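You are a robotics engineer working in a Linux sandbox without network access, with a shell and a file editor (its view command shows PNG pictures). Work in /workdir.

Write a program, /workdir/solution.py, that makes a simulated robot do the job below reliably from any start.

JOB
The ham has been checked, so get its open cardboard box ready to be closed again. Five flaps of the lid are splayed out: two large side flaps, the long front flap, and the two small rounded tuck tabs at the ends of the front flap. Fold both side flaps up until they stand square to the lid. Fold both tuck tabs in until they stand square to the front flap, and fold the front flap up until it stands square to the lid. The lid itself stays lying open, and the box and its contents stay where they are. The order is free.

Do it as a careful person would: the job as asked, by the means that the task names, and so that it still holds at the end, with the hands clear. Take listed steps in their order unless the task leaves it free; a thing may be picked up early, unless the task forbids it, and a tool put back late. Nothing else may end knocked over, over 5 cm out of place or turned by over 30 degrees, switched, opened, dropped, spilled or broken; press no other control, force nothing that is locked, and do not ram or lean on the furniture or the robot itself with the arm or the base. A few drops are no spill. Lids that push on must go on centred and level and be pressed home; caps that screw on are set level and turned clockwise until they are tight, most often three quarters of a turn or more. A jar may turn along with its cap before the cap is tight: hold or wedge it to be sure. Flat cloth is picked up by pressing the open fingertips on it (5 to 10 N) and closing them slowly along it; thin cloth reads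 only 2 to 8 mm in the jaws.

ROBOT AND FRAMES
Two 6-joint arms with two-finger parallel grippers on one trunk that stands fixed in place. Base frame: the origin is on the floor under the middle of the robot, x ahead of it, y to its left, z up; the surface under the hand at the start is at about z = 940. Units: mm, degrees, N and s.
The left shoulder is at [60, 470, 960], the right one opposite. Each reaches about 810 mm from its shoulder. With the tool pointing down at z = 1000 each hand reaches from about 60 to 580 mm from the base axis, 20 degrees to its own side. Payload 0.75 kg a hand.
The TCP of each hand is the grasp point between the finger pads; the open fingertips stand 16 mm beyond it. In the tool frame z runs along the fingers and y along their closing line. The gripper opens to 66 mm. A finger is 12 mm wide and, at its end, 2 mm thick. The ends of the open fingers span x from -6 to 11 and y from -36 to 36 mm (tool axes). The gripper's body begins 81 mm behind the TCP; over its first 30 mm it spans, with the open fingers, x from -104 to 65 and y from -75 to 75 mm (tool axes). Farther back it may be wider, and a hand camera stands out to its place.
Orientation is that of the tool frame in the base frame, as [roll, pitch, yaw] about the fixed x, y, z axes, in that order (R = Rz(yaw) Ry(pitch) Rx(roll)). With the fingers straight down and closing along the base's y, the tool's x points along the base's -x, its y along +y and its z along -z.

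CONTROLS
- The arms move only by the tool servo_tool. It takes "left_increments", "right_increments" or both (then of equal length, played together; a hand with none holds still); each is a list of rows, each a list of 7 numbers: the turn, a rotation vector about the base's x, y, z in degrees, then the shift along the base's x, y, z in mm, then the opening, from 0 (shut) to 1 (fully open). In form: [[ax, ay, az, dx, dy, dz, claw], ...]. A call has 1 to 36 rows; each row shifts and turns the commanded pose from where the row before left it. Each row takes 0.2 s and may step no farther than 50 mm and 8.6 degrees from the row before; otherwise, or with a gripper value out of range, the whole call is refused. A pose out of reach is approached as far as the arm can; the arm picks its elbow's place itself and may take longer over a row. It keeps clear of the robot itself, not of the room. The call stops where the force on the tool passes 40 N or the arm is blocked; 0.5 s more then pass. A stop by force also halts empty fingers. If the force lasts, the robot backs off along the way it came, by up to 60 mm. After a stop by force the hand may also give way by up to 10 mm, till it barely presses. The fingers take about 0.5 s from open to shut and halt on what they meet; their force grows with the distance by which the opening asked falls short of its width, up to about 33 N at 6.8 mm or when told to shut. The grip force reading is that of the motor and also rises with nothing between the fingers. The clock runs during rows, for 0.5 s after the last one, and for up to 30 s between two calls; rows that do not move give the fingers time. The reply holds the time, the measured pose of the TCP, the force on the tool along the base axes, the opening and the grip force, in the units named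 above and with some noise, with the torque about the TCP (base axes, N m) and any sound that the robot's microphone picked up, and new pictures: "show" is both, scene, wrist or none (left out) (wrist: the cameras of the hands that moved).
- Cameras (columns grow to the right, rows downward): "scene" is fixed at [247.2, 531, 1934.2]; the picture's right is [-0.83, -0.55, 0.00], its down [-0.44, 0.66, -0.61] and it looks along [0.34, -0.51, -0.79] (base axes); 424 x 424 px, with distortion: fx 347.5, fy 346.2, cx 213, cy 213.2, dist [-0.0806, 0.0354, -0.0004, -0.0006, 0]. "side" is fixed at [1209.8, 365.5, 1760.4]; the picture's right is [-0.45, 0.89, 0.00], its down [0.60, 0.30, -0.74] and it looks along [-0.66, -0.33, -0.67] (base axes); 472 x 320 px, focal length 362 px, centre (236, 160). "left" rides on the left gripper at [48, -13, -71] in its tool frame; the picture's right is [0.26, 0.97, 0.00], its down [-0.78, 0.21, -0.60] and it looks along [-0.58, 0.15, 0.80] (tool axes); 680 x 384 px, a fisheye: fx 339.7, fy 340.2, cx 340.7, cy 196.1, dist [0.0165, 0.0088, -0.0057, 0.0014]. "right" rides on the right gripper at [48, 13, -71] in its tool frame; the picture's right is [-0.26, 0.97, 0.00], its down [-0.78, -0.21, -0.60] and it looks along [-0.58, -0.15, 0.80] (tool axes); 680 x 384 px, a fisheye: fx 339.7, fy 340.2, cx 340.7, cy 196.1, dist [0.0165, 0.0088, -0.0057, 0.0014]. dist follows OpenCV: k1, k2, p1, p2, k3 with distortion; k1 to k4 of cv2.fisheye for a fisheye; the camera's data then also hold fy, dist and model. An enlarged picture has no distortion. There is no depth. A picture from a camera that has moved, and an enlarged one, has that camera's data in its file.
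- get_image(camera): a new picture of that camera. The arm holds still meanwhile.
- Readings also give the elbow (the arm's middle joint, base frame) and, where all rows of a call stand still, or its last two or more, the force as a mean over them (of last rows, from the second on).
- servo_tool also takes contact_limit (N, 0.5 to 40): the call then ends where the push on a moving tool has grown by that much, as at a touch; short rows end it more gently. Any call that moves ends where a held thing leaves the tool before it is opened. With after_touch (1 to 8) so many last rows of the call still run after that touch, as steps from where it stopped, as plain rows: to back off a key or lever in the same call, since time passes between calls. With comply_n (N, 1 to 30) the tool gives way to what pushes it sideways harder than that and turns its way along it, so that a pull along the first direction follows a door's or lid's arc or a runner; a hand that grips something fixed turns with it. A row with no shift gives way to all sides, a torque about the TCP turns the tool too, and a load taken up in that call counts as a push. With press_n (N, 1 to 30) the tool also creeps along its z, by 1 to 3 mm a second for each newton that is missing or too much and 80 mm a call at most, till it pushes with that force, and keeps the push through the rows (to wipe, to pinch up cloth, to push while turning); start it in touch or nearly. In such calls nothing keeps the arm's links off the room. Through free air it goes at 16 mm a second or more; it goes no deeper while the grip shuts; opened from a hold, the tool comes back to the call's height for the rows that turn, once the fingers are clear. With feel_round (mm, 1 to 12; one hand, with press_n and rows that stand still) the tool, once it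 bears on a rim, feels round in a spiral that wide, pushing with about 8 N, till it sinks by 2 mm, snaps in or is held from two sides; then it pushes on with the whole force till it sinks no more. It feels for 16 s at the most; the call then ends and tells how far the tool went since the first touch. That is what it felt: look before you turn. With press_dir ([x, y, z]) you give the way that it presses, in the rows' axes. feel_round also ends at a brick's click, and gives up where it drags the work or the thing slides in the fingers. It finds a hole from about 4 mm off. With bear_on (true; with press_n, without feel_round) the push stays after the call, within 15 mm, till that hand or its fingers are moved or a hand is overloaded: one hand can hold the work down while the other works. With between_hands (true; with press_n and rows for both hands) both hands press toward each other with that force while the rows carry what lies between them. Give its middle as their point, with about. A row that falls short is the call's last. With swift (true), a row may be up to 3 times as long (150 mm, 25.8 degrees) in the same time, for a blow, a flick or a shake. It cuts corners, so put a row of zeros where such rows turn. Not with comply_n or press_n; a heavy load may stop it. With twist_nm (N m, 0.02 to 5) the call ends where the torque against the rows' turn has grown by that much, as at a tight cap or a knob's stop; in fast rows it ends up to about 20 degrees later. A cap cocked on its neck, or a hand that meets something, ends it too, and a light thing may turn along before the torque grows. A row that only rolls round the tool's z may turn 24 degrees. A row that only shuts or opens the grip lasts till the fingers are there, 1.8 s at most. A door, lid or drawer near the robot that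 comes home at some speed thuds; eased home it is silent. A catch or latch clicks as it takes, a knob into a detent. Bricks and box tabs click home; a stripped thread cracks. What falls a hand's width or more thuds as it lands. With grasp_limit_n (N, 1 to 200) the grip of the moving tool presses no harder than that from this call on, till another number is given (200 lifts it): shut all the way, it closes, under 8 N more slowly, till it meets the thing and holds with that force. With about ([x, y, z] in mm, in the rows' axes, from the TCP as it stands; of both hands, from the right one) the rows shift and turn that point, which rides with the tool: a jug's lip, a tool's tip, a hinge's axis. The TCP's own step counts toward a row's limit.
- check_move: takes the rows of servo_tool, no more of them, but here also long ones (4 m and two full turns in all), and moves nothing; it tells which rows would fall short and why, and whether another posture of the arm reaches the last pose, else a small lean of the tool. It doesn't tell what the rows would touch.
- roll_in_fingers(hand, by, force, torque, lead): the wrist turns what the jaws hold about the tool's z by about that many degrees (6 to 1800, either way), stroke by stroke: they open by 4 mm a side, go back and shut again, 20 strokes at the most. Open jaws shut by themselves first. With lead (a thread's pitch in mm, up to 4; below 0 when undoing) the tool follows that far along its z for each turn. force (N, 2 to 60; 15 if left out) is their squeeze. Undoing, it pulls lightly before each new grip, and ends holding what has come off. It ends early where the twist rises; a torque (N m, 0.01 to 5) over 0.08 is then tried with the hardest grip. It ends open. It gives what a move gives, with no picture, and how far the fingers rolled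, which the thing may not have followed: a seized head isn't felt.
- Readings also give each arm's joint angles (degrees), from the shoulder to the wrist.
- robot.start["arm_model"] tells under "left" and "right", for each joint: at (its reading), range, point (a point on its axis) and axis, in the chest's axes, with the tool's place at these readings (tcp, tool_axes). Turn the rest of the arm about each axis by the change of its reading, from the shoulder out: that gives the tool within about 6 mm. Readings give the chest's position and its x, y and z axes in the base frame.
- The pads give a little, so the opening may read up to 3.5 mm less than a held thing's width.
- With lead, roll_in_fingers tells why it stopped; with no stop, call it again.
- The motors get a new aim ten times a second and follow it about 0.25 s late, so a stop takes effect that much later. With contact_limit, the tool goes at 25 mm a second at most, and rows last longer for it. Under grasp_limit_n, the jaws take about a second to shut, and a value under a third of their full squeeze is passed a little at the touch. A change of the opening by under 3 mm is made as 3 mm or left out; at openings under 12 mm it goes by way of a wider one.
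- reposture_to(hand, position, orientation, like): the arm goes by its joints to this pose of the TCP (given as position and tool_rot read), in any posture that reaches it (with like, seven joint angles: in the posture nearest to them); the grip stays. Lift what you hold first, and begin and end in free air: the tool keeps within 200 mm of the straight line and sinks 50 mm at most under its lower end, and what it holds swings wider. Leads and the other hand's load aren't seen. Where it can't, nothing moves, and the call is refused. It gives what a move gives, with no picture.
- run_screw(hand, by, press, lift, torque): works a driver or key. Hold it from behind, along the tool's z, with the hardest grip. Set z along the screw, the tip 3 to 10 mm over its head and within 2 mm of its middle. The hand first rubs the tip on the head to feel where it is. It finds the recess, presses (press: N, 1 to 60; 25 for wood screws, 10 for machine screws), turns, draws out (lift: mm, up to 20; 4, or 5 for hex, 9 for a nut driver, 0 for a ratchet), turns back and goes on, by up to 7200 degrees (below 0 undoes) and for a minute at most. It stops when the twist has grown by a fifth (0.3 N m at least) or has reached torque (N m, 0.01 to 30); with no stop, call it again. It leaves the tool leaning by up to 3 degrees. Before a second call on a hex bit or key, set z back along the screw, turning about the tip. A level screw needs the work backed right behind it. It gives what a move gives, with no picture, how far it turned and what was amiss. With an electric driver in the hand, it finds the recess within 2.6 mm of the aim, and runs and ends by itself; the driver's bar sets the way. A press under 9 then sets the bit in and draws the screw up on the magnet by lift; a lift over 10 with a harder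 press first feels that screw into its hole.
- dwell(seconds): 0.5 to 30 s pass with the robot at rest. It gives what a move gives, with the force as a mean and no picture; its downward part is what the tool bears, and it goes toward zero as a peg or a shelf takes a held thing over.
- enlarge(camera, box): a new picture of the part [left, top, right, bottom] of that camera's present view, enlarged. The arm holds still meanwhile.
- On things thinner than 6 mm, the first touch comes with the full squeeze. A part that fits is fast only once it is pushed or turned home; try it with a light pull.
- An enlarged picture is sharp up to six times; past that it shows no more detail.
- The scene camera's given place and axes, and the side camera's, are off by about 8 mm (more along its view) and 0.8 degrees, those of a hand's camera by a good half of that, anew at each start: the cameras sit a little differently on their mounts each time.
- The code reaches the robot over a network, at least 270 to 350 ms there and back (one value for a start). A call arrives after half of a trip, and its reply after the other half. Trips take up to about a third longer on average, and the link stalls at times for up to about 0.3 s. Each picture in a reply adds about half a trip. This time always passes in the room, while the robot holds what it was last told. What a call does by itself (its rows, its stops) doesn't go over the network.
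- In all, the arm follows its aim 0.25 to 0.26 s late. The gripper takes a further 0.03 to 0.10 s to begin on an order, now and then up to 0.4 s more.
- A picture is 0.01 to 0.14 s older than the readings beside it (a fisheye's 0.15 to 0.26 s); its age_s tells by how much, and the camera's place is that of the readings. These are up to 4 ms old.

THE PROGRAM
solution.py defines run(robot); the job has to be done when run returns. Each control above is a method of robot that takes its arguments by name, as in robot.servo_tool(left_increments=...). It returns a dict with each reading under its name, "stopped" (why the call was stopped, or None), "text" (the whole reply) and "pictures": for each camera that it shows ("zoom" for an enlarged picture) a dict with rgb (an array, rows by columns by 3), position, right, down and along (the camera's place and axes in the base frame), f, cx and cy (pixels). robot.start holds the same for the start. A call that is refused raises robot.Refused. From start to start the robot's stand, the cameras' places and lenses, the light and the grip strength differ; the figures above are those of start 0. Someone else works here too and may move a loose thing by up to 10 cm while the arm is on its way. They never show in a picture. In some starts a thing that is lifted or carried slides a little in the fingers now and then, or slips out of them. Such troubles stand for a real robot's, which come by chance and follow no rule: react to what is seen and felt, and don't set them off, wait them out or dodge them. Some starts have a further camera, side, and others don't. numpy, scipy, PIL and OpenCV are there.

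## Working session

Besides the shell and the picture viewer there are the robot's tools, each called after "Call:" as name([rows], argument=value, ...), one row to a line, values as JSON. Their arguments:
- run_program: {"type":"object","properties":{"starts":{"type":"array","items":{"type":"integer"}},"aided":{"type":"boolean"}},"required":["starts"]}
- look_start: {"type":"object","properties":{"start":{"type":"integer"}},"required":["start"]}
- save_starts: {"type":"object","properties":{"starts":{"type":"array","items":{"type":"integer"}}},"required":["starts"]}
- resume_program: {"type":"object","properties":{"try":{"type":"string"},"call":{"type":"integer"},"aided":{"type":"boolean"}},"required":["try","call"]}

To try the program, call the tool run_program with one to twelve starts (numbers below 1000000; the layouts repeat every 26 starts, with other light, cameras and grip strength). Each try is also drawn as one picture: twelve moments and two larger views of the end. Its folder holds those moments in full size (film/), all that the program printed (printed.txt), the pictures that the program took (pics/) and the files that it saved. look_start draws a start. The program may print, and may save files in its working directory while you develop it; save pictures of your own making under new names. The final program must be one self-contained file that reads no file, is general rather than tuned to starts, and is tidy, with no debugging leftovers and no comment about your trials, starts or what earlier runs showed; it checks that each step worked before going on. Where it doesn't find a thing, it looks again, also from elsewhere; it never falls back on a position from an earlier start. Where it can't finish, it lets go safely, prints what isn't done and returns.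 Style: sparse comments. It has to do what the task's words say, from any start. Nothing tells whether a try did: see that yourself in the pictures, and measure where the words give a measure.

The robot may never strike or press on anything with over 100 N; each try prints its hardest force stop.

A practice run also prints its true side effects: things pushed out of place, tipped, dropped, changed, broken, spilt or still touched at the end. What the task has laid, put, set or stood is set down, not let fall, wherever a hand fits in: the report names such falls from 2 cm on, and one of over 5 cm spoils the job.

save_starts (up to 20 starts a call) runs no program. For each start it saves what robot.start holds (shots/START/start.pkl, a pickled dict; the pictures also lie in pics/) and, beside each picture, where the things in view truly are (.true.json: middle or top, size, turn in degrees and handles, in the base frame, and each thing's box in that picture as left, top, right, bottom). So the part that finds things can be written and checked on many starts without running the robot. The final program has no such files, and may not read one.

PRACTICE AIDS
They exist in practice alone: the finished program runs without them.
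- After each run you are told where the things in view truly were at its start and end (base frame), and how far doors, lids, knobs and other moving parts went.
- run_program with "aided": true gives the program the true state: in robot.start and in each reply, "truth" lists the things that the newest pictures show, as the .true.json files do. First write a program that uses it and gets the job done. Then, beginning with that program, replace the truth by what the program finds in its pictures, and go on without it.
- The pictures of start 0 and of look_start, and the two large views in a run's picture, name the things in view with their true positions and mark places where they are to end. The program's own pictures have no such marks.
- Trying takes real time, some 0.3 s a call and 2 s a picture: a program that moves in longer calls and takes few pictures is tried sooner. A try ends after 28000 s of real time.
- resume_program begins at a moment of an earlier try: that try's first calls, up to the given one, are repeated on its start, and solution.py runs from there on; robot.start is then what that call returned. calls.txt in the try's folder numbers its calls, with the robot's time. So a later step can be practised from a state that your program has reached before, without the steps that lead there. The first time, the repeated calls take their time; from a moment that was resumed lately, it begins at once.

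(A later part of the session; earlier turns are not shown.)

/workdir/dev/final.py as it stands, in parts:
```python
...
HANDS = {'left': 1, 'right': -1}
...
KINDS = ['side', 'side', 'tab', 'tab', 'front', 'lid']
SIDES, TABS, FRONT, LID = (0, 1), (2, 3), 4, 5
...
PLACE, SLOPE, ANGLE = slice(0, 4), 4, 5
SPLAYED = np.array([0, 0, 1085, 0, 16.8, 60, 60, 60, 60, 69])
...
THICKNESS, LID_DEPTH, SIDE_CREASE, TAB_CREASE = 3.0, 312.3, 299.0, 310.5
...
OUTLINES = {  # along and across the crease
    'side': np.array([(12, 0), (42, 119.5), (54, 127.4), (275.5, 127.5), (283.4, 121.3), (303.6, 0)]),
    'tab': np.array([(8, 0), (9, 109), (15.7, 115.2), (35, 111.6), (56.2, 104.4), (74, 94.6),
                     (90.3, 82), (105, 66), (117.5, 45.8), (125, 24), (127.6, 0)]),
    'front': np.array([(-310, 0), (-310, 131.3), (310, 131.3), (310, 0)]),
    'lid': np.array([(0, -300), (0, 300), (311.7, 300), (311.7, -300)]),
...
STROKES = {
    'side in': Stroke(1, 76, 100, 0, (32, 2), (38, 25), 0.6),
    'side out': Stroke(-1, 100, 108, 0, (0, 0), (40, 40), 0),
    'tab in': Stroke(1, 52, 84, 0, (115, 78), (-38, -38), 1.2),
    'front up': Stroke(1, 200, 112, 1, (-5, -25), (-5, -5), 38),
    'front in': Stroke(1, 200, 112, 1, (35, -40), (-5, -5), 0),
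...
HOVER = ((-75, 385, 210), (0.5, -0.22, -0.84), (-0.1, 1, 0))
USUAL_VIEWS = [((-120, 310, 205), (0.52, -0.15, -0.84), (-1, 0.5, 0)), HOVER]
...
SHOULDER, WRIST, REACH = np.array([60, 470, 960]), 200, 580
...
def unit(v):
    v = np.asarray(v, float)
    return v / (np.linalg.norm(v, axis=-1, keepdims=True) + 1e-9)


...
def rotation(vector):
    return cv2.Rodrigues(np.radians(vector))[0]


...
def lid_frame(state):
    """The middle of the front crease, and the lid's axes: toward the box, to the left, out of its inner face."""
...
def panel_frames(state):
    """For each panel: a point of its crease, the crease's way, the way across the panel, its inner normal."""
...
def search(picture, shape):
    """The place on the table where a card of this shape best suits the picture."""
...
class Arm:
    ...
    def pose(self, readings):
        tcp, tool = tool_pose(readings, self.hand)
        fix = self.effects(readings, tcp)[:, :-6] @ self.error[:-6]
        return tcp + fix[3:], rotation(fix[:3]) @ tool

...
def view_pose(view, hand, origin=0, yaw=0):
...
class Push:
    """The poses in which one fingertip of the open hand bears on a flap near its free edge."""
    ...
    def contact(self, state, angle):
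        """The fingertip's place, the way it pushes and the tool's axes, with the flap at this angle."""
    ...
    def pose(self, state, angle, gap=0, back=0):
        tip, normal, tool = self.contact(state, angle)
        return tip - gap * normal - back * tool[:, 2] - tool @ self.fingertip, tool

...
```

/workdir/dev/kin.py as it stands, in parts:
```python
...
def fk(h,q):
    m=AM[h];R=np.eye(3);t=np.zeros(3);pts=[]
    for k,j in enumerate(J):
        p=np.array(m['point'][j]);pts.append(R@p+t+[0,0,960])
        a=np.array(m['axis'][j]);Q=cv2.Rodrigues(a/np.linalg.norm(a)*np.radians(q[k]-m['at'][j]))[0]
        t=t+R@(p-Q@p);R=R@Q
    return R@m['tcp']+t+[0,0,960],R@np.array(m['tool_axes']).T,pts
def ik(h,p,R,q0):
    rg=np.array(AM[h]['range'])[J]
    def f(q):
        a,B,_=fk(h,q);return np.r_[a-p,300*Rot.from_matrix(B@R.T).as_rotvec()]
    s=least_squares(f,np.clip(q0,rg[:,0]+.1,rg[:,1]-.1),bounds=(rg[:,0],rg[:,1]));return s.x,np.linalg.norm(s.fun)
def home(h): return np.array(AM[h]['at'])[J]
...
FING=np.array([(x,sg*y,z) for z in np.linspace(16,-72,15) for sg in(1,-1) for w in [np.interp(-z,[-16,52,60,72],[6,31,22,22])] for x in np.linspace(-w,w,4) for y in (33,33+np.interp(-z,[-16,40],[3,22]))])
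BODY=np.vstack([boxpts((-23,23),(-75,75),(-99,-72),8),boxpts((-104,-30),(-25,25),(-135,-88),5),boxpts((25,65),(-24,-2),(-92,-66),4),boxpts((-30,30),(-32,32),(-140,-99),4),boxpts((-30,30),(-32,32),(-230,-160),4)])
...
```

```bash
cd /workdir && cat dev/shim.py && ls runs/018_start209 && cat runs/018_start209/printed.txt && tail -40 runs/018_start209/verbose.txt
```

```text
import pickle, time
np.set_printoptions(precision=1, suppress=True, linewidth=220)
_LOG = []
_look, _track, _push, _learn, _move, _run = Job.look, track, Job.push, Push.learn, Job.move, run
_VERB = open('verbose.txt', 'w')
def track(pictures, state, spread):
    f = _track(pictures, state, spread)
    _LOG.append({'pics': [(p.camera, p.data, {k: v for k, v in p.readings.items() if k not in ('pictures', 'text')}, p.fix, p.prior) for p in pictures], 'in': state, 'out': f.state})
    print('LOOK', f.state[4:], 'f %.2f d %.2f m %d/%d' % (f.found.min(), f.doubt.max(), len(f.matched), len(pictures)), '' if f.sure else 'UNSURE')
    return f
def _push2(self, push, goal):
    print(' ', KINDS[push.flap], push.hand[0], '>%.1f' % goal, end='; '); print('PUSH', PANELS[push.flap], goal, file=_VERB)
    return _push(self, push, goal)
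def _learn2(self, state, reached):
    _learn(self, state, reached)
    c, a, r, m = panel_frames(state)[self.flap]
    print('  lead %.1f r %.0f' % (self.lead, (reached - c) @ r), '' if self.proven else 'UNPROVEN', end='')
def _move2(self, paths, step, rest=0):
    ok = _move(self, paths, step, rest)
    for h, p in paths.items():
        print(h, self.readings['time'], p[-1][0], 'err', self.pose(h)[0] - p[-1][0], 'F', self.readings[h + '_contact_force'], self.readings['stopped'], file=_VERB)
    if not ok: print('STOP', self.readings['time'], self.readings['stopped'])
    return ok
Job.push, Push.learn, Job.move = _push2, _learn2, _move2
def run(robot):
    try:
        _run(robot)
    finally:
        _VERB.close()
        pickle.dump({'start': robot.start, 'looks': _LOG}, open('data.pkl', 'wb'))
calls.txt
data.pkl
film
film.png
pics
printed.txt
solution.py
verbose.txt
LOOK [17.1 60.5 60.2 60.1 59.9 69.4] f 0.77 d 0.34 m 8/8 
  side l >18.0;   side r >18.0; LOOK [15.7 20.3 18.1 59.9 60.  69.5] f 0.87 d 0.33 m 8/8 
  lead 2.8 r 93   lead -1.5 r 98   side l >0.6;   side r >0.6; LOOK [15.7 -0.3 -0.1 60.2 60.3 69.6] f 0.87 d 0.33 m 8/8 
  lead 1.4 r 99   lead -1.9 r 94   front r >38.0; LOOK [15.7 -0.1 -0.  60.1 60.2 42.2] f 0.83 d 0.32 m 8/8 
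  lead -2.9 r 82   front r >14.1; LOOK [16.2 -0.1  0.1 60.  60.2 13.7] f 0.88 d 0.30 m 8/8 
  lead 1.3 r 89   front r >0.0; LOOK [16.7 -0.2  0.2 60.1 60.3 -1.2] f 0.88 d 0.32 m 8/8 
  lead 0.9 r 104   tab l >18.0;   tab r >18.0; LOOK [16.6 -0.3  0.  18.6 15.9 -1.1] f 0.88 d 0.29 m 8/8 
  lead 1.4 r 85   lead -2.7 r 85   tab l >1.2;   tab r >1.2; STOP 295.3 stopped in row 5 (right hand): the force on the tool passed its limit at 40 N (the readings are from after the stop); the commanded pose is now the measured one
STOP 296.5 stopped in row 2 (right hand): the force on the tool passed its limit at 40 N (the readings are from after the stop); the commanded pose is now the measured one
Not done: the right hand is blocked. Still to fold: nothing.
STOP 297.9 stopped in row 2 (right hand): the force on the tool passed its limit at 40 N (the readings are from after the stop); the commanded pose is now the measured one
STOP 299.9 stopped in row 2 (right hand): the force on the tool passed its limit at 40 N (the readings are from after the stop); the commanded pose is now the measured one
STOP 301.1 stopped in row 1 (right hand): the force on the tool passed its limit at 40 N (the readings are from after the stop); the commanded pose is now the measured one
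right 228.1 [ 558.1 -506.2 1063.5] err [ -2.8   4.7 -17.9] F [16.2, -6.8, 0.2] None
right 229.2 [ 565.4 -500.9 1059.1] err [-5.1  1.6  7.1] F [-12.7, 6.7, -3.8] None
right 230.9 [ 609.2 -469.4 1033. ] err [-0.4 -2.8  1.4] F [-15.2, 2.3, -0.8] None
right 232.5 [ 645.9 -448.6 1043.1] err [ 2.8 -0.4 -1.1] F [-17.8, 3.5, -2.1] None
right 233.9 [ 669.4 -423.1 1049.6] err [ 1.9 -1.3 -1.3] F [-21.4, 3.0, -4.4] None
right 235.6 [ 673.1 -418.7 1048.8] err [-0.5  1.1  0.8] F [-16.7, 1.4, -2.6] None
right 237.3 [ 627.  -481.  1081.8] err [  7.4   2.  -17. ] F [21.9, -5.8, 0.9] None
right 242.3 [ 547.  -437.4 1209.3] err [ 6.4 -6.3 14.1] F [-3.4, -0.2, -10.0] None
left 245.1 [ 501.   257.5 1204.3] err [ 0.7 -1.  -0.5] F [5.8, -1.7, -3.0] None
right 245.1 [ 501.9 -362.5 1204.3] err [-0.9  2.4  5.8] F [13.4, 2.3, 9.0] None
left 249.1 [ 545.9  332.6 1209.3] err [-7.8  4.5 12.1] F [-19.7, 3.4, -16.9] None
right 249.1 [ 547.  -437.4 1209.3] err [-8.9 -0.4  6.2] F [-20.2, 2.2, -18.5] None
PUSH left tuck tab 1.2
left 261.1 [ 624.7  380.5 1082.6] err [-1.   2.  -1.2] F [1.0, -0.1, 5.7] None
left 262.1 [ 630.4  373.9 1077.8] err [-1.8  3.7 -3.1] F [-17.0, -0.4, -3.0] None
left 263.8 [ 664.5  333.9 1049. ] err [0.1 0.6 1.5] F [-18.5, 1.3, -1.9] None
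left 265.4 [ 672.3  310.9 1051.1] err [2.1 0.9 0.8] F [-21.2, 1.2, -4.5] None
left 266.9 [ 677.7  295.3 1052.6] err [ 1.6 -1.9 -1.1] F [-22.2, 1.1, -4.2] None
left 268.3 [ 679.3  289.9 1051.5] err [-1.   0.5 -0.4] F [-13.8, 2.9, -0.6] None
left 269.6 [ 678.4  289.7 1051.1] err [ 0.1  0.6 -0. ] F [-13.5, 2.2, -1.3] None
left 270.8 [ 678.5  289.7 1051.1] err [-0.  -0.5 -0.1] F [-2.6, 2.7, 2.8] None
left 272.4 [ 642.7  356.4 1085.9] err [  7.7  -2.4 -18.2] F [23.1, 0.1, 0.9] None
left 276.9 [ 546.1  332.6 1209.7] err [ 0.7 -4.6  7.9] F [25.2, -5.1, 19.5] None
PUSH right tuck tab 1.2
right 281.4 [ 628.  -486.5 1083.3] err [-5.3  4.9 -6.4] F [3.6, -1.4, 6.0] None
right 282.5 [ 633.6 -479.8 1078.4] err [-1.4  0.4 -5.6] F [-18.2, 7.8, -5.1] None
right 283.9 [ 666.9 -439.3 1049.4] err [-1.6 -6.5 -0.8] F [-21.7, 4.2, -3.4] None
right 285.6 [ 673.  -417.6 1051.1] err [2.8 2.2 1.5] F [-22.9, 3.1, -4.3] None
right 287.0 [ 678.3 -403.9 1052.5] err [1.5 0.1 0.3] F [-25.1, 3.6, -5.2] None
right 288.5 [ 679.8 -398.6 1052.9] err [ 0.   0.4 -0.1] F [-9.2, -0.8, -0.5] None
right 290.1 [ 644.  -465.5 1087.5] err [  5.7   2.7 -19.7] F [24.7, -6.2, 3.0] None
right 293.6 [ 547.1 -437.4 1209.7] err [ 31.8 -13.3 -17. ] F [-5.7, 1.3, -0.5] None
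right 295.3 [ 547.1 -437.4 1209.7] err [ 24.   -8.1 -18.9] F [-2.9, 0.0, -4.7] stopped in row 5 (right hand): the force on the tool passed its limit at 40 N (the readings are from after the stop); the commanded pose is now the measured one
right 296.5 [ 547.1 -437.4 1209.7] err [ 24.9  -9.3 -28.2] F [-3.6, 0.6, -4.3] stopped in row 2 (right hand): the force on the tool passed its limit at 40 N (the readings are from after the stop); the commanded pose is now the measured one
left 297.9 [ 300.2  469.9 1158.5] err [ 238.  -135.9   47.3] F [-16.5, 5.4, -12.4] stopped in row 2 (right hand): the force on the tool passed its limit at 40 N (the readings are from after the stop); the commanded pose is now the measured one
right 297.9 [ 300.7 -469.8 1157.9] err [262.8  21.5   9.4] F [-2.7, 0.5, -10.1] stopped in row 2 (right hand): the force on the tool passed its limit at 40 N (the readings are from after the stop); the commanded pose is now the measured one
left 299.9 [ 300.2  469.9 1158.5] err [ 234.9 -134.4   36.1] F [-11.2, 2.9, -7.8] stopped in row 2 (right hand): the force on the tool passed its limit at 40 N (the readings are from after the stop); the commanded pose is now the measured one
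right 299.9 [ 300.7 -469.8 1157.9] err [253.4  22.7   3.8] F [20.9, -2.2, 22.0] stopped in row 2 (right hand): the force on the tool passed its limit at 40 N (the readings are from after the stop); the commanded pose is now the measured one
left 301.1 [ 300.2  469.9 1158.5] err [ 233.9 -132.3   32.3] F [-13.3, 3.0, -12.7] stopped in row 1 (right hand): the force on the tool passed its limit at 40 N (the readings are from after the stop); the commanded pose is now the measured one
right 301.1 [ 300.7 -469.8 1157.9] err [247.7  21.2  -2.9] F [10.6, -0.4, 10.5] stopped in row 1 (right hand): the force on the tool passed its limit at 40 N (the readings are from after the stop); the commanded pose is now the measured one
```

```bash
cd /workdir && sed -n 245,345p dev/final.py; cat dev/kin.py; cat dev/t8.py; tail -12 runs/018_start209/calls.txt | cut -c1-400
```

```text
        step, move = (picture.project(point + way) - self.px for way in (tangent, aside))
        self.normal = unit(step)[:, ::-1] * (1, -1)
        self.normal *= np.sign(dot(self.normal, move))[:, None]
        self.point, self.rim = point, rim * dot(self.normal, move)
        self.length = np.minimum(np.linalg.norm(step, axis=1), 1)
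        self.outer = np.isnan(card_depths(frames, eye, point + 5 * aside)).all(0)

    def evidence(self, px, blur):
        """How much the picture speaks for an edge at each of these places, from 0 to 1."""
        light, card = np.moveaxis(self.picture.contrast(px, self.normal, blur), -1, 0)
        inner = light ** 2 / (light ** 2 + 0.08 ** 2)
        outer = 0.3 * inner + 0.7 * np.tanh(np.maximum(-card, 0) / 0.1)
        return np.where(self.outer, outer, 0.6 * inner) * self.picture.shows(px)

    def measure(self, reach):
        """The nearest strong edge along each normal: its distance in px, and its strength from 0 to 1."""
        offsets = np.arange(-2 * reach - 3, 2 * reach + 3.1, 0.5)
        normal, outer, rim = self.normal[:, None], self.outer[:, None], self.rim[:, None]
        across = self.px[:, None] + offsets[:, None] * normal
        steps = [self.picture.contrast(across + t * normal[..., ::-1] * (1, -1), normal, 0.7)
                 for t in (-3, -1.5, 0, 1.5, 3)]
        light, card = np.moveaxis(np.mean(steps, 0), -1, 0)
        energy = light ** 2 * np.where(outer & (card > 0), 0.15, 1) + outer * (2 * np.minimum(card, 0)) ** 2
        peak = offsets[(energy ** 0.5 * np.exp(-0.5 * (offsets / (reach + rim)) ** 2)).argmax(1)]
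        for _ in range(2):
            weight = energy * np.exp(-0.5 * ((offsets - peak[:, None]) / (1.2 + rim)) ** 2) + 1e-12
            peak = weight @ offsets / weight.sum(1)
        power = weight.max(1)
        return peak, power / (power + 0.06 ** 2)


class Fit:
    """Robust least squares over the card's state and the pictures' fixes."""

    def __init__(self, pictures, state, spread, reaches):
        leaders = {p.key: p for p in pictures}
        x = np.concatenate([state] + [p.fix for p in leaders.values()])
        priors = [(state, spread)] + [p.prior for p in leaders.values()]
        mean, spread = map(np.concatenate, zip(*priors))
        owns = [len(state) + 6 * list(leaders).index(p.key) + np.arange(6) for p in pictures]
        for reach in reaches:
            parts = [self.rows(p, x[:len(state)], own, len(x), reach) for p, own in zip(pictures, owns)]
            jacobian, offset, noise, strength, length, panel = map(np.concatenate, zip(*parts))
            step = np.zeros(len(x))
            for _ in range(4):
                miss = (offset - jacobian @ step) / (noise + 0.6 * reach)
                w = strength * length / 4 / noise ** 2 / (1 + miss ** 2) ** 2
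                normal = jacobian.T @ (jacobian * w[:, None]) + np.diag(spread ** -2.0)
                step = np.linalg.solve(normal, jacobian.T @ (w * offset) + (mean - x) / spread ** 2)
            x = x + step
            for picture, own in zip(pictures, owns):
                picture.fix = x[own]

        def share_found(groups, count):
            hits = strength * length * (abs(offset) < noise + 1)
            return np.bincount(groups, hits, count) / (np.bincount(groups, length, count) + 3)
        shares = share_found(np.repeat(range(len(parts)), [len(part[1]) for part in parts]), len(parts))
        self.matched = [p for p, share in zip(pictures, shares) if share > 0.6]
        self.found = share_found(panel, len(PANELS))
        self.state = x[:len(state)]
        self.doubt = np.sqrt(np.diag(np.linalg.inv(normal)))[SLOPE:len(state)]
        self.sure = self.found.min() > 0.6 and self.doubt.max() < 1.2

    @staticmethod
    def rows(picture, state, own, width, reach):
        edges = Edges(picture, state)
        offset, strength = edges.measure(reach)
        panel, places = OWNER[edges.which], np.c_[np.ones(len(offset)), SAMPLES[edges.which, 1:3]]
        moves = np.array([panel_frames(state + d) for d in 0.01 * np.eye(len(state))]) - panel_frames(state)
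        px = [*picture.project(edges.point + (moves[:, panel, :3] * places[..., None]).sum(2))]
        px += [picture.project(edges.point, d) for d in 0.01 * np.eye(6)]
        jacobian = np.zeros((len(offset), width))
        jacobian[:, np.r_[:len(state), own]] = dot(np.array(px) - edges.px, edges.normal).T / 0.01
        witness_of = np.where(PARENT < 0, OWNER, PARENT)[edges.which]
        return jacobian, offset, np.hypot(0.7, edges.rim), strength, edges.length, witness_of


def search(picture, shape):
    """The place on the table where a card of this shape best suits the picture."""
    grid = np.arange(-70, 71, 14.0)
    shifts = np.stack(np.meshgrid(grid, grid, 0), -1).reshape(-1, 3)
    best, most = None, -1
    for x, y, yaw in product(range(680, 1200, 150), range(-225, 250, 150), range(-24, 25, 4)):
        state = changed(shape, PLACE, (x, y, shape[2], yaw))
        edges = Edges(picture, state)
        weights = edges.length * np.where(edges.outer, 1, 0.3)
        score = edges.evidence(picture.project(edges.point + shifts[:, None]), 3.5) @ weights
        if score.max() > most:
            state[:3] += shifts[score.argmax()]
            best, most = state, score.max()
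    return best


def aim(picture, state, span):
    """Searches the turn of the camera that lays the card's edges on the picture's."""
    step = min(1, span / 8)
    for span, step, blur in ((span, step, 3.5), (1.5 * step, step / 2, 2.0)):
        edges = Edges(picture, state)
        grid = np.arange(-span, span + 0.01, step)
        turns = np.stack(np.meshgrid(grid, grid, 0.7 * grid[::2]), -1).reshape(-1, 3) @ picture.axes
        flow = np.array([picture.project(edges.point, d) - edges.px for d in np.eye(6)[:3]])
import numpy as np,pickle,cv2
from scipy.optimize import least_squares
from card0 import *
AM=pickle.load(open('/workdir/shots/0/start.pkl','rb'))['arm_model']
J=[0,1,3,4,5,6]
def fk(h,q):
    m=AM[h];R=np.eye(3);t=np.zeros(3);pts=[]
    for k,j in enumerate(J):
        p=np.array(m['point'][j]);pts.append(R@p+t+[0,0,960])
        a=np.array(m['axis'][j]);Q=cv2.Rodrigues(a/np.linalg.norm(a)*np.radians(q[k]-m['at'][j]))[0]
        t=t+R@(p-Q@p);R=R@Q
    return R@m['tcp']+t+[0,0,960],R@np.array(m['tool_axes']).T,pts
def ik(h,p,R,q0):
    rg=np.array(AM[h]['range'])[J]
    def f(q):
        a,B,_=fk(h,q);return np.r_[a-p,300*Rot.from_matrix(B@R.T).as_rotvec()]
    s=least_squares(f,np.clip(q0,rg[:,0]+.1,rg[:,1]-.1),bounds=(rg[:,0],rg[:,1]));return s.x,np.linalg.norm(s.fun)
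def home(h): return np.array(AM[h]['at'])[J]
def boxpts(x,y,z,n=7):
    return np.array([(a,b,c) for a in np.linspace(*x,n) for b in np.linspace(*y,n) for c in np.linspace(*z,3)])
FING=np.array([(x,sg*y,z) for z in np.linspace(16,-72,15) for sg in(1,-1) for w in [np.interp(-z,[-16,52,60,72],[6,31,22,22])] for x in np.linspace(-w,w,4) for y in (33,33+np.interp(-z,[-16,40],[3,22]))])
BODY=np.vstack([boxpts((-23,23),(-75,75),(-99,-72),8),boxpts((-104,-30),(-25,25),(-135,-88),5),boxpts((25,65),(-24,-2),(-92,-66),4),boxpts((-30,30),(-32,32),(-140,-99),4),boxpts((-30,30),(-32,32),(-230,-160),4)])
def dist(lid,ang,name,P):
    H,a,r,m=axes(name,ang);Q=(P-lid[0])@lid[1]-H
    uv=np.c_[Q@a,Q@r];poly=OUT[name].astype(np.float32)
    d=np.array([max(0,-cv2.pointPolygonTest(poly,(float(u),float(v)),True)) for u,v in uv])
    return np.hypot(d,Q@m).min()
def report(h,lid,ang,p,R,q,tag):
    q,e=ik(h,p,R,q);F=p+FING@R.T;B=p+BODY@R.T
    print('%-14s'%tag,np.round(p),np.round(q),'e%.0f'%e,'reach %.0f'%np.linalg.norm(p-200*R[:,2]-[60,470 if h=='left' else -470,960]),'table %.0f'%(min(F[:,2].min(),B[:,2].min())-940),
      ' '.join('%s %.0f/%.0f'%(n[0]+n.split()[-1][:2],dist(lid,ang,n,F),dist(lid,ang,n,B)) for n in (h+' side',h+' tab','front','lid')))
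    return q
from final import *
import pickle,glob,sys
np.set_printoptions(precision=2,suppress=True,linewidth=220)
def pics(L):
    out=[]
    for cam,d,rd,fix,pr in L['pics']:
        p=Picture(d,cam,rd,pr[0],pr[1][[0,3]]);p.fix=fix;out.append(p)
    return out
if __name__=='__main__':
  for r in sorted(glob.glob('../runs/01[45]_*')):
    D=pickle.load(open(r+'/data.pkl','rb'));good=[];bad=[]
    for L in D['looks']:
        F=Fit(pics(L),L['out'],np.r_[KNOWN,5,[10]*5],(1,1));good.append(F.found)
        row=[]
        for k in range(5):
            F=Fit(pics(L),changed(L['out'],5+k,L['out'][5+k]+12),np.r_[KNOWN,5,[10]*5],(6,4,3,2,1.5,1,1))
            row.append(F.found[k] if abs(F.state[5+k]-L['out'][5+k])>2 else 0)
        bad.append(row)
    print(r,'good min',np.min(good,0),'bad max',np.max(bad,0),flush=True)
160 282.5 s servo_tool
161 283.9 s servo_tool
162 285.6 s servo_tool
163 287.0 s servo_tool
164 288.5 s servo_tool
165 290.1 s servo_tool
166 293.6 s servo_tool
167 295.3 s servo_tool
168 296.5 s servo_tool
169 297.9 s servo_tool
170 299.9 s servo_tool
171 301.1 s servo_tool
```

View /workdir/runs/018_start209/film.png

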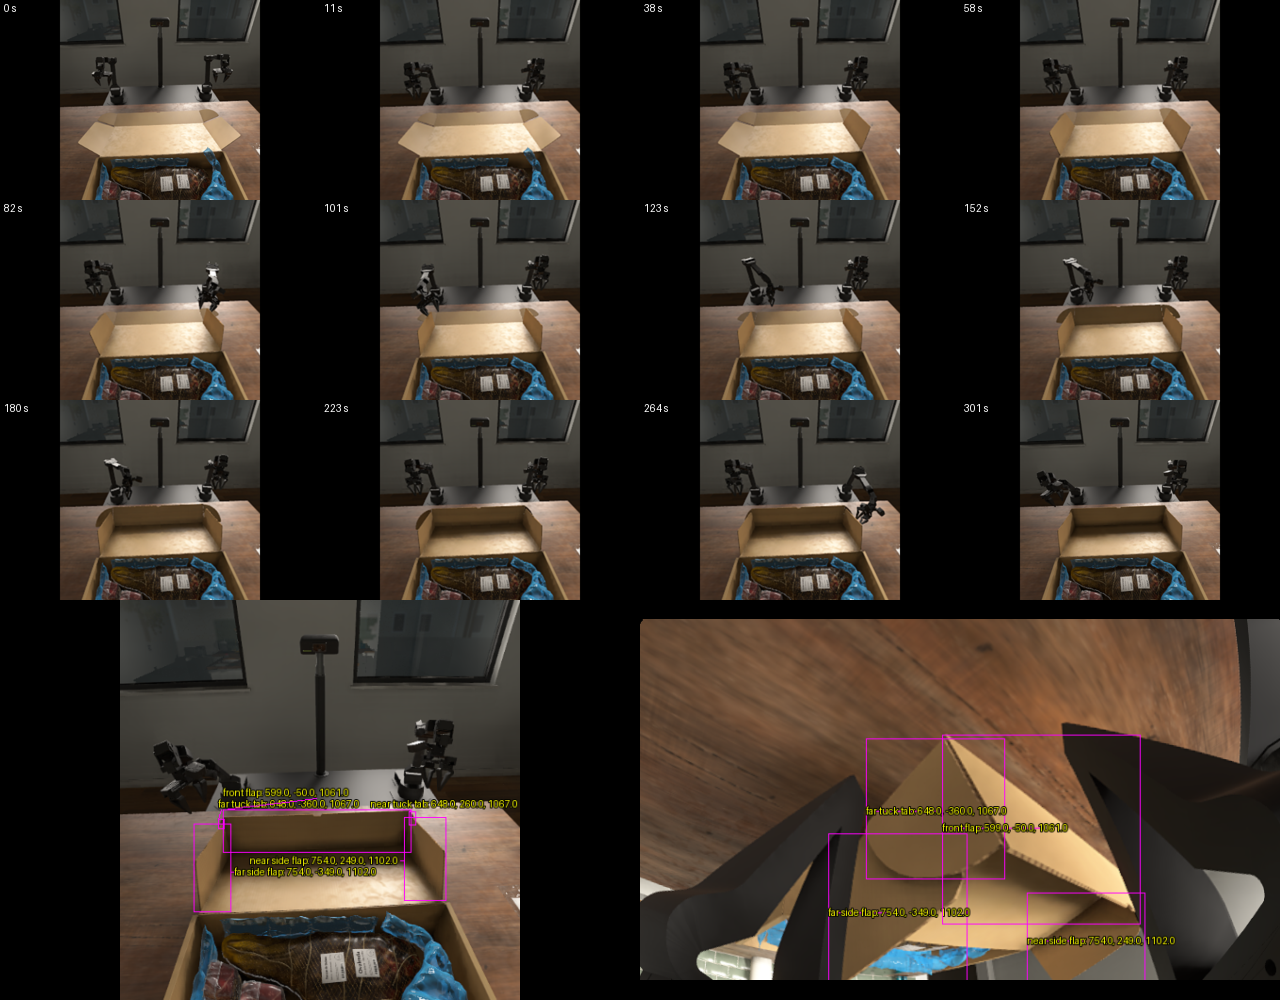

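```bash
cd /workdir && cat > solution.py <<'E'
def run(robot):
    r = robot.start
    for k in ('time','right_position','right_tool_rot','right_joint angles','right_contact_force','left_joint angles','left_tool_rot'):
        print(k, r[k])
    print(r['text'])
E
cat dev/x1.py; cat dev/chk3.py; head -c 600 runs/018_start209/calls.txt
```

```text
PUSHES['front', INWARD] = (200, 108, (35, -33), (-5, -5))
def _work(self):
    self.locate(); self.look()
    self.rest_slope = self.state[SLOPE]
    self.front_hand = 'left' if lid_frame(self.state)[0][1] > 0 else 'right'
    p = Push(FRONT, INWARD, self.front_hand)
    for goal in (35, 12):
        r = self.push(p, goal); self.look(); p.learn(self.state, r)
Job.work = _work
from kin import *
from push2 import *
def path(h,lid,ang,A,B,tag):
    out={}
    for t in np.linspace(0,1,9):
        p=A[0]+(B[0]-A[0])*t;R=Rot.from_rotvec(Rot.from_matrix(B[1]@A[1].T).as_rotvec()*t).as_matrix()@A[1]
        P=p+np.vstack([FING,BODY])@R.T
        for n in (h+' side',h+' tab','front'): out[n]=min(out.get(n,999),round(dist(lid,ang,n,P)))
    print('   path',tag,out)
if __name__=='__main__':
 for lid,h,s in ((lidframe(617,-50),'left',1),(lidframe(617,-50),'right',-1),(lidframe(567,0),'left',1)):
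    ang={'left side':60,'right side':60,'left tab':60,'right tab':60,'front':69}
    V=view_pose(lid,s,0);report(h,lid,ang,*V,home(h),'view');report(h,lid,ang,*view_pose(lid,s,1),home(h),'view')
    for name in (h+' side','front',h+' tab'):
        q=home(h);t0=ang[name];g=IN[name.split()[-1]]
        for t in (t0,15,0):
            ang[name]=t
            A=push_pose(lid,ang,name,s,t,1,g,-22,65);B=push_pose(lid,ang,name,s,t,1,g,-22,0)
            path(h,lid,ang,V,A,'to pre');path(h,lid,ang,A,B,'in')
            q=report(h,lid,ang,*A,q,name+' pre');q=report(h,lid,ang,*push_pose(lid,ang,name,s,t,1,g),q,'%d'%t)
        if name=='front':
            ang[name]=15
            path(h,lid,ang,V,press_pose(lid,ang,s,30),'to press');report(h,lid,ang,*press_pose(lid,ang,s,0),home(h),'press');ang[name]=0
    print()
1 0.2 s get_image
2 5.1 s servo_tool
3 5.5 s get_image
4 6.0 s get_image
5 9.1 s servo_tool
6 9.4 s get_image
7 9.9 s get_image
8 10.4 s enlarge
9 10.9 s enlarge
10 11.4 s enlarge
11 11.9 s enlarge
12 22.9 s servo_tool
13 24.0 s servo_tool
14 25.8 s servo_tool
15 27.8 s servo_tool
16 30.1 s servo_tool
17 31.6 s servo_tool
18 32.9 s servo_tool
19 34.5 s servo_tool
20 38.4 s servo_tool
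21 42.7 s servo_tool
22 43.7 s servo_tool
23 45.3 s servo_tool
24 47.3 s servo_tool
25 49.6 s servo_tool
26 51.0 s servo_tool
27 52.3 s servo_tool
28 54.0 s servo_tool
29 57.8 s servo_tool
30 60.7 s servo_tool
31 
```

Call:
resume_program(try="018_start209", call=166)

```text
start 209: the program ran to its end; ended at 294 s after 0 calls; force stops 0; side effects: none; picture: runs/019_start209/film.png
truly, at the start (base frame, mm): near side flap middle [762.0, 303.0, 1071.0], turned to 60.1 degrees (shut 0.0, open 80.0); far side flap middle [762.0, -403.0, 1071.0], turned to 60.1 degrees (shut 0.0, open 80.0); near tuck tab middle [561.0, 303.0, 1023.0], turned to 60.0 degrees (shut 0.0, open 80.0); far tuck tab middle [561.0, -403.0, 1023.0], turned to 60.0 degrees (shut 0.0, open 80.0); front flap middle [552.0, -50.0, 999.0], turned to 20.8 degrees (shut 90.0, open 21.0)
truly, at the end (base frame, mm): near side flap middle [754.0, 249.0, 1102.0], turned to 0.1 degrees (shut 0.0, open 80.0); far side flap middle [754.0, -349.0, 1102.0], turned to -0.3 degrees (shut 0.0, open 80.0); near tuck tab middle [648.0, 260.0, 1067.0], turned to 0.0 degrees (shut 0.0, open 80.0); far tuck tab middle [648.0, -360.0, 1067.0], turned to -0.1 degrees (shut 0.0, open 80.0); front flap middle [599.0, -50.0, 1061.0], turned to 90.7 degrees (shut 90.0, open 21.0)
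truly, parts that move: near side flap turns from 0 (shut) to 80 (open) degrees: 60.1 at the start, 0.1 to 60.1 on the way, 0.1 at the end; far side flap turns from 0 (shut) to 80 (open) degrees: 60.1 at the start, -0.3 to 60.2 on the way, -0.3 at the end; near tuck tab turns from 0 (shut) to 80 (open) degrees: 60 at the start, 0 to 60.3 on the way, 0 at the end; far tuck tab turns from 0 (shut) to 80 (open) degrees: 60 at the start, -0.1 to 60.3 on the way, -0.1 at the end; front flap turns from 90 (shut) to 21 (open) degrees: 20.8 at the start, 20.8 to 90.7 on the way, 90.7 at the end; box lid turns from 0 (shut) to 197 (open) degrees: 196.8 at the start, 195.1 to 196.8 on the way, 196.2 at the end
time 293.6
right_position [573.5, -453.4, 1195.3]
right_tool_rot [-178.4, 34.7, -121.8]
right_joint angles [-9.7, 36.8, 0.0, 12.7, 33.4, 110.6, -49.8]
right_contact_force [-5.6, 0.1, -0.9]
left_joint angles [13.3, 19.3, 0.0, 37.3, 5.7, 94.6, -74.0]
left_tool_rot [153.1, 12.3, 87.8]
time: 293.6
left_position: [543.2, 335.1, 1214.8]
left_tool_rot: [153.1, 12.3, 87.8]
left_contact_force: [13.0, -2.0, 6.6]
left_ft_torque: [-0.01, 0.17, 0.01]
left_finger_gap: 66.0
left_gripper_force: 0.1
left_joint angles: [13.3, 19.3, 0.0, 37.3, 5.7, 94.6, -74.0]
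left_elbow: [210.9, 434.1, 1224.0]
right_position: [573.5, -453.4, 1195.3]
right_tool_rot: [-178.4, 34.7, -121.8]
right_contact_force: [-5.6, 0.1, -0.9]
right_ft_torque: [0.15, -0.23, -0.03]
right_finger_gap: 66.0
right_gripper_force: 0.0
right_joint angles: [-9.7, 36.8, 0.0, 12.7, 33.4, 110.6, -49.8]
right_elbow: [283.9, -507.9, 1165.2]
right hand out of reach, approached as far as the arm can: row 13 (row 13: the arm is stretched; short by 11.0 mm and 7.0 degrees)
right joints allow a turn about the tool's z of: [220.0, -120.0]
chest position: [0.0, 0.1, 960.0]
chest axes: [[1.0, 0.0, 0.0], [0.0, 1.0, 0.0], [0.0, 0.0, 1.0]]
```

```bash
cd /workdir/dev && cat > chk7.py <<'E'
import sys
from kin import fk, ik, home, FING, BODY
from final import *
import final
np.set_printoptions(precision=0, suppress=True, linewidth=220)
def slerp(A,B,t):
    return A[0]+(B[0]-A[0])*t, Rotation.from_rotvec(Rotation.from_matrix(B[1]@A[1].T).as_rotvec()*t).as_matrix()@A[1]
def swtw(A,B,t):
    c=np.cross(A[1][:,2],B[1][:,2]);sw=unit(c)*np.degrees(np.arctan2(np.linalg.norm(c),A[1][:,2]@B[1][:,2]))
    tw=Rotation.from_matrix((rotation(sw)@A[1]).T@B[1]).as_rotvec(degrees=True)
    return A[0]+(B[0]-A[0])*t, rotation(sw*t)@A[1]@rotation(tw*t)
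def dist(state,P):
    out=[]
    for (o,a,r,m),kind in zip(panel_frames(state),KINDS):
        Q=P-o;uv=np.c_[Q@a,Q@r];poly=OUTLINES[kind].astype(np.float32)
        d=np.array([max(0,-cv2.pointPolygonTest(poly,(float(u),float(v)),True)) for u,v in uv])
        out.append(np.hypot(d,Q@m).min())
    return min(out)
PTS=np.vstack([FING,BODY])
def path(h,state,A,B,tag,q0):
    s='  %-22s'%tag
    for f in (slerp,swtw):
        q=q0;Q=[];E=[];D=[];T=[]
        for t in np.linspace(0,1,9):
            p,R=f(A,B,t);q,e=ik(h,p,R,q);Q.append(q);E.append(e);P=p+PTS@R.T;D.append(dist(state,P));T.append(P[:,2].min()-940)
        Q=np.array(Q)
        s+=' | elbow %3.0f (ends %3.0f %3.0f) j5 %4.0f..%4.0f j6 %4.0f..%4.0f e %2.0f clear %3.0f tab %3.0f'%(Q[:,2].min(),Q[0,2],Q[-1,2],Q[:,4].min(),Q[:,4].max(),Q[:,5].min(),Q[:,5].max(),max(E),min(D),min(T))
    print(s,flush=True);return q
if __name__=='__main__':
  for O,h in (((617,-50),'right'),((617,-50),'left'),((567,0),'left')):
    st=SPLAYED.astype(float).copy();st[0]=O[0]+LID_DEPTH*np.cos(np.radians(16.8));st[1]=O[1]
    o=lid_frame(st)[0];print(O,h,o)
    V=lambda v:view_pose(v,h,o,0)
    H=V(HOVER);q=home(h);S=fk(h,q)[:2]
    q=path(h,st,S,V(USUAL_VIEWS[0]),'start>view',q);q=path(h,st,V(USUAL_VIEWS[0]),H,'view>hover',q);qh=q
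    k=0 if h=='left' else 1
    for flap,name,angs in ((k,'side in',(60,18,0)),(4,'front up',(69,38)),(4,'front in',(40,14,0)),(2+k,'tab in',(60,18,0))):
        P=Push(flap,STROKES[name],h)
        for a,b in zip(angs,angs[1:]):
            st[ANGLE+flap]=a
            q=path(h,st,H,P.pose(st,a,22,70),'%s to %d'%(name,a),qh)
            e=P.pose(st,b);n=P.contact(st,b)[1];st[ANGLE+flap]=b
            if flap in SIDES: st[5:7]=b
            q=path(h,st,(e[0]-18*n-70*e[1][:,2],e[1]),H,'%s from %d'%(name,b),q)
    path(h,st,H,S,'hover>home',qh)
E
python3 chk7.py
```

```text
(617, -50) right [617. -50. 995.]
  start>view             | elbow  68 (ends  91  68) j5   78.. 109 j6  -15..   0 e  0 clear 146 tab 202 | elbow  68 (ends  91  68) j5   78.. 109 j6  -15..   0 e  0 clear 146 tab 202
  view>hover             | elbow  55 (ends  68  55) j5   78..  85 j6  -87.. -15 e  0 clear 128 tab 232 | elbow  55 (ends  68  55) j5   78..  85 j6  -87.. -15 e  0 clear 128 tab 232
  side in to 60          | elbow  50 (ends  55  67) j5   78..  90 j6  -87.. -32 e  0 clear  43 tab 104 | elbow  55 (ends  55  67) j5   71..  85 j6  -87.. -32 e  0 clear  44 tab 104
  side in from 18        | elbow  55 (ends  83  55) j5   51..  85 j6  -87.. -23 e  0 clear  51 tab 186 | elbow  55 (ends  83  55) j5   51..  85 j6  -87.. -23 e  0 clear  51 tab 186
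  side in to 18          | elbow  55 (ends  55  83) j5   51..  85 j6  -87.. -24 e  0 clear  55 tab 185 | elbow  55 (ends  55  83) j5   51..  85 j6  -87.. -24 e  0 clear  55 tab 185
  side in from 0         | elbow  55 (ends  87  55) j5   38..  85 j6  -87.. -12 e  0 clear  54 tab 199 | elbow  55 (ends  87  55) j5   38..  85 j6  -87.. -12 e  0 clear  54 tab 199
  front up to 69         | elbow  55 (ends  55 123) j5   30..  85 j6  -87..   5 e  0 clear  40 tab  62 | elbow  55 (ends  55 123) j5   30..  85 j6  -87..   5 e  0 clear  39 tab  62
  front up from 38       | elbow  55 (ends  87  55) j5   55..  85 j6  -87.. -54 e  0 clear  20 tab 126 | elbow  55 (ends  87  55) j5   55..  85 j6  -87.. -54 e  0 clear  20 tab 126
  front in to 40         | elbow  55 (ends  55 100) j5   47..  85 j6  -87.. -42 e  0 clear  49 tab 138 | elbow  55 (ends  55 100) j5   47..  85 j6  -87.. -42 e  0 clear  49 tab 138
  front in from 14       | elbow  55 (ends  90  55) j5   47..  85 j6  -87.. -48 e  0 clear  44 tab 160 | elbow  55 (ends  90  55) j5   47..  85 j6  -87.. -48 e  0 clear  44 tab 160
  front in to 14         | elbow  55 (ends  55  89) j5   51..  85 j6  -87.. -48 e  0 clear  61 tab 181 | elbow  55 (ends  55  89) j5   51..  85 j6  -87.. -48 e  0 clear  61 tab 181
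  front in from 0        | elbow  55 (ends  84  55) j5   49..  85 j6  -87.. -51 e  0 clear  61 tab 183 | elbow  55 (ends  84  55) j5   49..  85 j6  -87.. -51 e  0 clear  61 tab 183
  tab in to 60           | elbow  55 (ends  55 105) j5   53..  85 j6  -87.. -21 e  0 clear  68 tab  77 | elbow  55 (ends  55 105) j5   51..  85 j6  -87.. -21 e  0 clear  65 tab  77
  tab in from 18         | elbow  54 (ends  75  55) j5   66..  86 j6  -87.. -13 e  0 clear  60 tab  99 | elbow  55 (ends  75  55) j5   65..  85 j6  -87.. -13 e  0 clear  58 tab  99
  tab in to 18           | elbow  54 (ends  55  75) j5   67..  86 j6  -87.. -13 e  0 clear  62 tab  98 | elbow  55 (ends  55  75) j5   65..  85 j6  -87.. -13 e  0 clear  60 tab  98
  tab in from 0          | elbow  48 (ends  63  55) j5   72..  89 j6  -87.. -10 e  0 clear  54 tab 105 | elbow  55 (ends  63  55) j5   71..  85 j6  -87.. -10 e  0 clear  53 tab 105
  hover>home             | elbow  55 (ends  55  91) j5   85.. 109 j6  -87..   0 e  0 clear 102 tab 202 | elbow  55 (ends  55  91) j5   85.. 109 j6  -87..   0 e  0 clear 102 tab 202
(617, -50) left [617. -50. 995.]
  start>view             | elbow  58 (ends  91  58) j5   81.. 109 j6   -1..   4 e  0 clear 145 tab 202 | elbow  58 (ends  91  58) j5   81.. 109 j6   -1..   3 e  0 clear 144 tab 202
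  view>hover             | elbow  51 (ends  58  51) j5   81..  84 j6  -74..  -1 e  0 clear 128 tab 232 | elbow  51 (ends  58  51) j5   81..  84 j6  -74..  -1 e  0 clear 128 tab 232
  side in to 60          | elbow  51 (ends  51  77) j5   66..  84 j6  -74.. -33 e  0 clear  43 tab 104 | elbow  51 (ends  51  77) j5   60..  84 j6  -74.. -33 e  0 clear  44 tab 104
  side in from 18        | elbow  51 (ends  84  51) j5   39..  84 j6  -74.. -11 e  0 clear  51 tab 186 | elbow  51 (ends  84  51) j5   39..  84 j6  -74.. -11 e  0 clear  51 tab 186
  side in to 18          | elbow  51 (ends  51  84) j5   40..  84 j6  -74.. -12 e  0 clear  55 tab 185 | elbow  51 (ends  51  84) j5   40..  84 j6  -74.. -12 e  0 clear  55 tab 185
  side in from 0         | elbow  51 (ends  83  51) j5   31..  84 j6  -74..  12 e  0 clear  54 tab 199 | elbow  51 (ends  83  51) j5   31..  84 j6  -74..  12 e  0 clear  54 tab 199
  front up to 69         | elbow  51 (ends  51 108) j5   41..  84 j6  -74..   6 e  0 clear  40 tab  62 | elbow  51 (ends  51 108) j5   40..  84 j6  -74..   6 e  0 clear  39 tab  62
  front up from 38       | elbow  51 (ends  71  51) j5   63..  84 j6  -74.. -44 e  0 clear  20 tab 126 | elbow  51 (ends  71  51) j5   63..  84 j6  -74.. -44 e  0 clear  20 tab 126
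  front in to 40         | elbow  51 (ends  51  84) j5   56..  84 j6  -74.. -31 e  0 clear  49 tab 138 | elbow  51 (ends  51  84) j5   56..  84 j6  -74.. -31 e  0 clear  49 tab 138
  front in from 14       | elbow  51 (ends  74  51) j5   56..  84 j6  -74.. -38 e  0 clear  44 tab 160 | elbow  51 (ends  74  51) j5   56..  84 j6  -74.. -38 e  0 clear  44 tab 160
  front in to 14         | elbow  51 (ends  51  73) j5   60..  84 j6  -74.. -38 e  0 clear  61 tab 181 | elbow  51 (ends  51  73) j5   60..  84 j6  -74.. -38 e  0 clear  61 tab 181
  front in from 0        | elbow  51 (ends  67  51) j5   59..  84 j6  -74.. -41 e  0 clear  61 tab 183 | elbow  51 (ends  67  51) j5   59..  84 j6  -74.. -41 e  0 clear  61 tab 183
  tab in to 60           | elbow  51 (ends  51 111) j5   38..  84 j6  -74.. -18 e  0 clear  68 tab  77 | elbow  51 (ends  51 111) j5   37..  84 j6  -74.. -18 e  0 clear  65 tab  77
  tab in from 18         | elbow  51 (ends  82  51) j5   54..  84 j6  -74..  -8 e  0 clear  60 tab  99 | elbow  51 (ends  82  51) j5   54..  84 j6  -74..  -8 e  0 clear  58 tab  99
  tab in to 18           | elbow  51 (ends  51  82) j5   55..  84 j6  -74..  -9 e  0 clear  62 tab  98 | elbow  51 (ends  51  82) j5   54..  84 j6  -74..  -9 e  0 clear  60 tab  98
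  tab in from 0          | elbow  49 (ends  69  51) j5   61..  85 j6  -74..  -5 e  0 clear  54 tab 105 | elbow  51 (ends  69  51) j5   60..  84 j6  -74..  -5 e  0 clear  53 tab 105
  hover>home             | elbow  51 (ends  51  91) j5   84.. 109 j6  -74..   0 e  0 clear 102 tab 202 | elbow  51 (ends  51  91) j5   84.. 109 j6  -74..   0 e  0 clear 102 tab 202
(567, 0) left [567.   0. 995.]
  start>view             | elbow  75 (ends  91  75) j5   78.. 109 j6   -4..   2 e  0 clear 144 tab 202 | elbow  75 (ends  91  75) j5   78.. 109 j6   -4..   1 e  0 clear 143 tab 202
  view>hover             | elbow  69 (ends  75  69) j5   77..  80 j6  -80..  -4 e  0 clear 128 tab 232 | elbow  69 (ends  75  69) j5   78..  80 j6  -80..  -4 e  0 clear 128 tab 232
  side in to 60          | elbow  68 (ends  69  87) j5   72..  82 j6  -80.. -38 e  0 clear  43 tab 104 | elbow  69 (ends  69  87) j5   64..  80 j6  -80.. -38 e  0 clear  44 tab 104
  side in from 18        | elbow  69 (ends  96  69) j5   44..  80 j6  -80.. -20 e  0 clear  51 tab 186 | elbow  69 (ends  96  69) j5   44..  80 j6  -80.. -20 e  0 clear  51 tab 186
  side in to 18          | elbow  69 (ends  69  96) j5   44..  80 j6  -80.. -21 e  0 clear  55 tab 185 | elbow  69 (ends  69  96) j5   44..  80 j6  -80.. -21 e  0 clear  55 tab 185
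  side in from 0         | elbow  69 (ends  97  69) j5   32..  80 j6  -80..  -0 e  0 clear  54 tab 199 | elbow  69 (ends  97  69) j5   32..  80 j6  -80..  -0 e  0 clear  54 tab 199
  front up to 69         | elbow  69 (ends  69 122) j5   40..  80 j6  -80..  10 e  0 clear  40 tab  62 | elbow  69 (ends  69 122) j5   40..  80 j6  -80..  10 e  0 clear  39 tab  62
  front up from 38       | elbow  69 (ends  90  69) j5   58..  80 j6  -80.. -42 e  0 clear  20 tab 126 | elbow  69 (ends  90  69) j5   58..  80 j6  -80.. -42 e  0 clear  20 tab 126
  front in to 40         | elbow  69 (ends  69 100) j5   54..  80 j6  -80.. -29 e  0 clear  49 tab 138 | elbow  69 (ends  69 100) j5   54..  80 j6  -80.. -29 e  0 clear  49 tab 138
  front in from 14       | elbow  69 (ends  92  69) j5   53..  80 j6  -80.. -35 e  0 clear  44 tab 160 | elbow  69 (ends  92  69) j5   53..  80 j6  -80.. -35 e  0 clear  44 tab 160
  front in to 14         | elbow  69 (ends  69  90) j5   57..  80 j6  -80.. -36 e  0 clear  61 tab 181 | elbow  69 (ends  69  90) j5   57..  80 j6  -80.. -36 e  0 clear  61 tab 181
  front in from 0        | elbow  69 (ends  86  69) j5   55..  80 j6  -80.. -38 e  0 clear  61 tab 183 | elbow  69 (ends  86  69) j5   55..  80 j6  -80.. -38 e  0 clear  61 tab 183
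  tab in to 60           | elbow  69 (ends  69 119) j5   47..  80 j6  -80.. -23 e  0 clear  68 tab  77 | elbow  69 (ends  69 119) j5   46..  80 j6  -80.. -23 e  0 clear  65 tab  77
  tab in from 18         | elbow  69 (ends  93  69) j5   60..  80 j6  -80.. -16 e  0 clear  60 tab  99 | elbow  69 (ends  93  69) j5   58..  80 j6  -80.. -16 e  0 clear  58 tab  99
  tab in to 18           | elbow  69 (ends  69  93) j5   60..  80 j6  -80.. -17 e  0 clear  62 tab  98 | elbow  69 (ends  69  93) j5   59..  80 j6  -80.. -17 e  0 clear  60 tab  98
  tab in from 0          | elbow  67 (ends  83  69) j5   65..  82 j6  -80.. -14 e  0 clear  54 tab 105 | elbow  69 (ends  83  69) j5   63..  80 j6  -80.. -14 e  0 clear  53 tab 105
  hover>home             | elbow  69 (ends  69  91) j5   80.. 109 j6  -80..   0 e  0 clear 102 tab 202 | elbow  69 (ends  69  91) j5   80.. 109 j6  -80..   0 e  0 clear 102 tab 202
```

```bash
cd /workdir/dev && cat > t9.py <<'E'
from chk7 import *
import pickle,glob
h='left'
for e in (5,13,25,37,45,50,55,60,65,70,80,90):
    q=home(h).astype(float);q[2]=e;p,R,_=fk(h,q);print(e,round(np.linalg.norm(p-200*R[:,2]-SHOULDER)),end=' | ')
print()
for r in sorted(glob.glob('../runs/01[5678]_*')):
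    try: D=pickle.load(open(r+'/data.pkl','rb'))
    except Exception as x: continue
    el={h:[rd[h+'_joint angles'][3] for L in D['looks'] for cam,d,rd,fix,pr in L['pics'] if cam==h] for h in HANDS}
    F=0
    import re
    for l in open(r+'/verbose.txt'):
        m=re.search(r'F (\[.*?\])',l)
        if m: F=max(F,np.linalg.norm(eval(m.group(1))))
    print(r,lid_frame(D['looks'][0]['out'])[0],{h:(min(v),max(v)) for h,v in el.items()},'Fmax %.0f'%F)
E
python3 t9.py
cd /workdir && cat > solution.py <<'E'
def run(robot):
    r = robot.start
    def show(r):
        print(r['time'], r['right_position'], r['right_tool_rot'], r['right_joint angles'], r['right_contact_force'], r['stopped'])
    show(r)
    try:
        r = robot.reposture_to(hand='right', position=[520, -437, 1200], orientation=[-153, 12, -88], like=r['right_joint angles'])
        show(r); print(r['text'])
    except robot.Refused as e:
        print('refused', e)
E
```

```text
5 605 | 13 606 | 25 602 | 37 591 | 45 580 | 50 572 | 55 562 | 60 552 | 65 540 | 70 528 | 80 500 | 90 468 | 
../runs/015_start105 [619. -49. 995.] {'left': (42.1, 58.1), 'right': (38.7, 69.1)} Fmax 32
../runs/015_start106 [580.  -1. 998.] {'left': (56.5, 76.3), 'right': (55.7, 76.6)} Fmax 25
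../runs/015_start111 [612. -48. 994.] {'left': (34.7, 62.4), 'right': (43.1, 72.2)} Fmax 33
../runs/015_start120 [564.   4. 994.] {'left': (51.1, 78.1), 'right': (54.9, 77.9)} Fmax 24
../runs/015_start137 [617. -44. 999.] {'left': (41.8, 58.3), 'right': (47.0, 66.4)} Fmax 33
../runs/015_start161 [564.  -1. 992.] {'left': (48.4, 79.0), 'right': (57.8, 79.5)} Fmax 26
../runs/016_start104 [620.   1. 996.] {'left': (41.7, 65.0), 'right': (40.7, 63.7)} Fmax 29
../runs/016_start106 [ 579.   -2. 1000.] {'left': (59.8, 74.4), 'right': (59.9, 74.9)} Fmax 25
../runs/017_start104 [620.   1. 996.] {'left': (48.5, 66.1), 'right': (46.3, 63.9)} Fmax 30
../runs/017_start106 [ 579.   -1. 1000.] {'left': (60.7, 74.6), 'right': (60.3, 75.4)} Fmax 25
../runs/018_start208 [614.   3. 991.] {'left': (47.7, 67.4), 'right': (49.8, 65.4)} Fmax 33
../runs/018_start209 [622. -52. 996.] {'left': (43.7, 56.5), 'right': (45.1, 69.1)} Fmax 32
../runs/018_start215 [618. -46. 999.] {'left': (43.5, 57.7), 'right': (49.4, 66.2)} Fmax 32
../runs/018_start236 [ 565.   -0. 1000.] {'left': (66.1, 74.9), 'right': (66.2, 75.4)} Fmax 23
```

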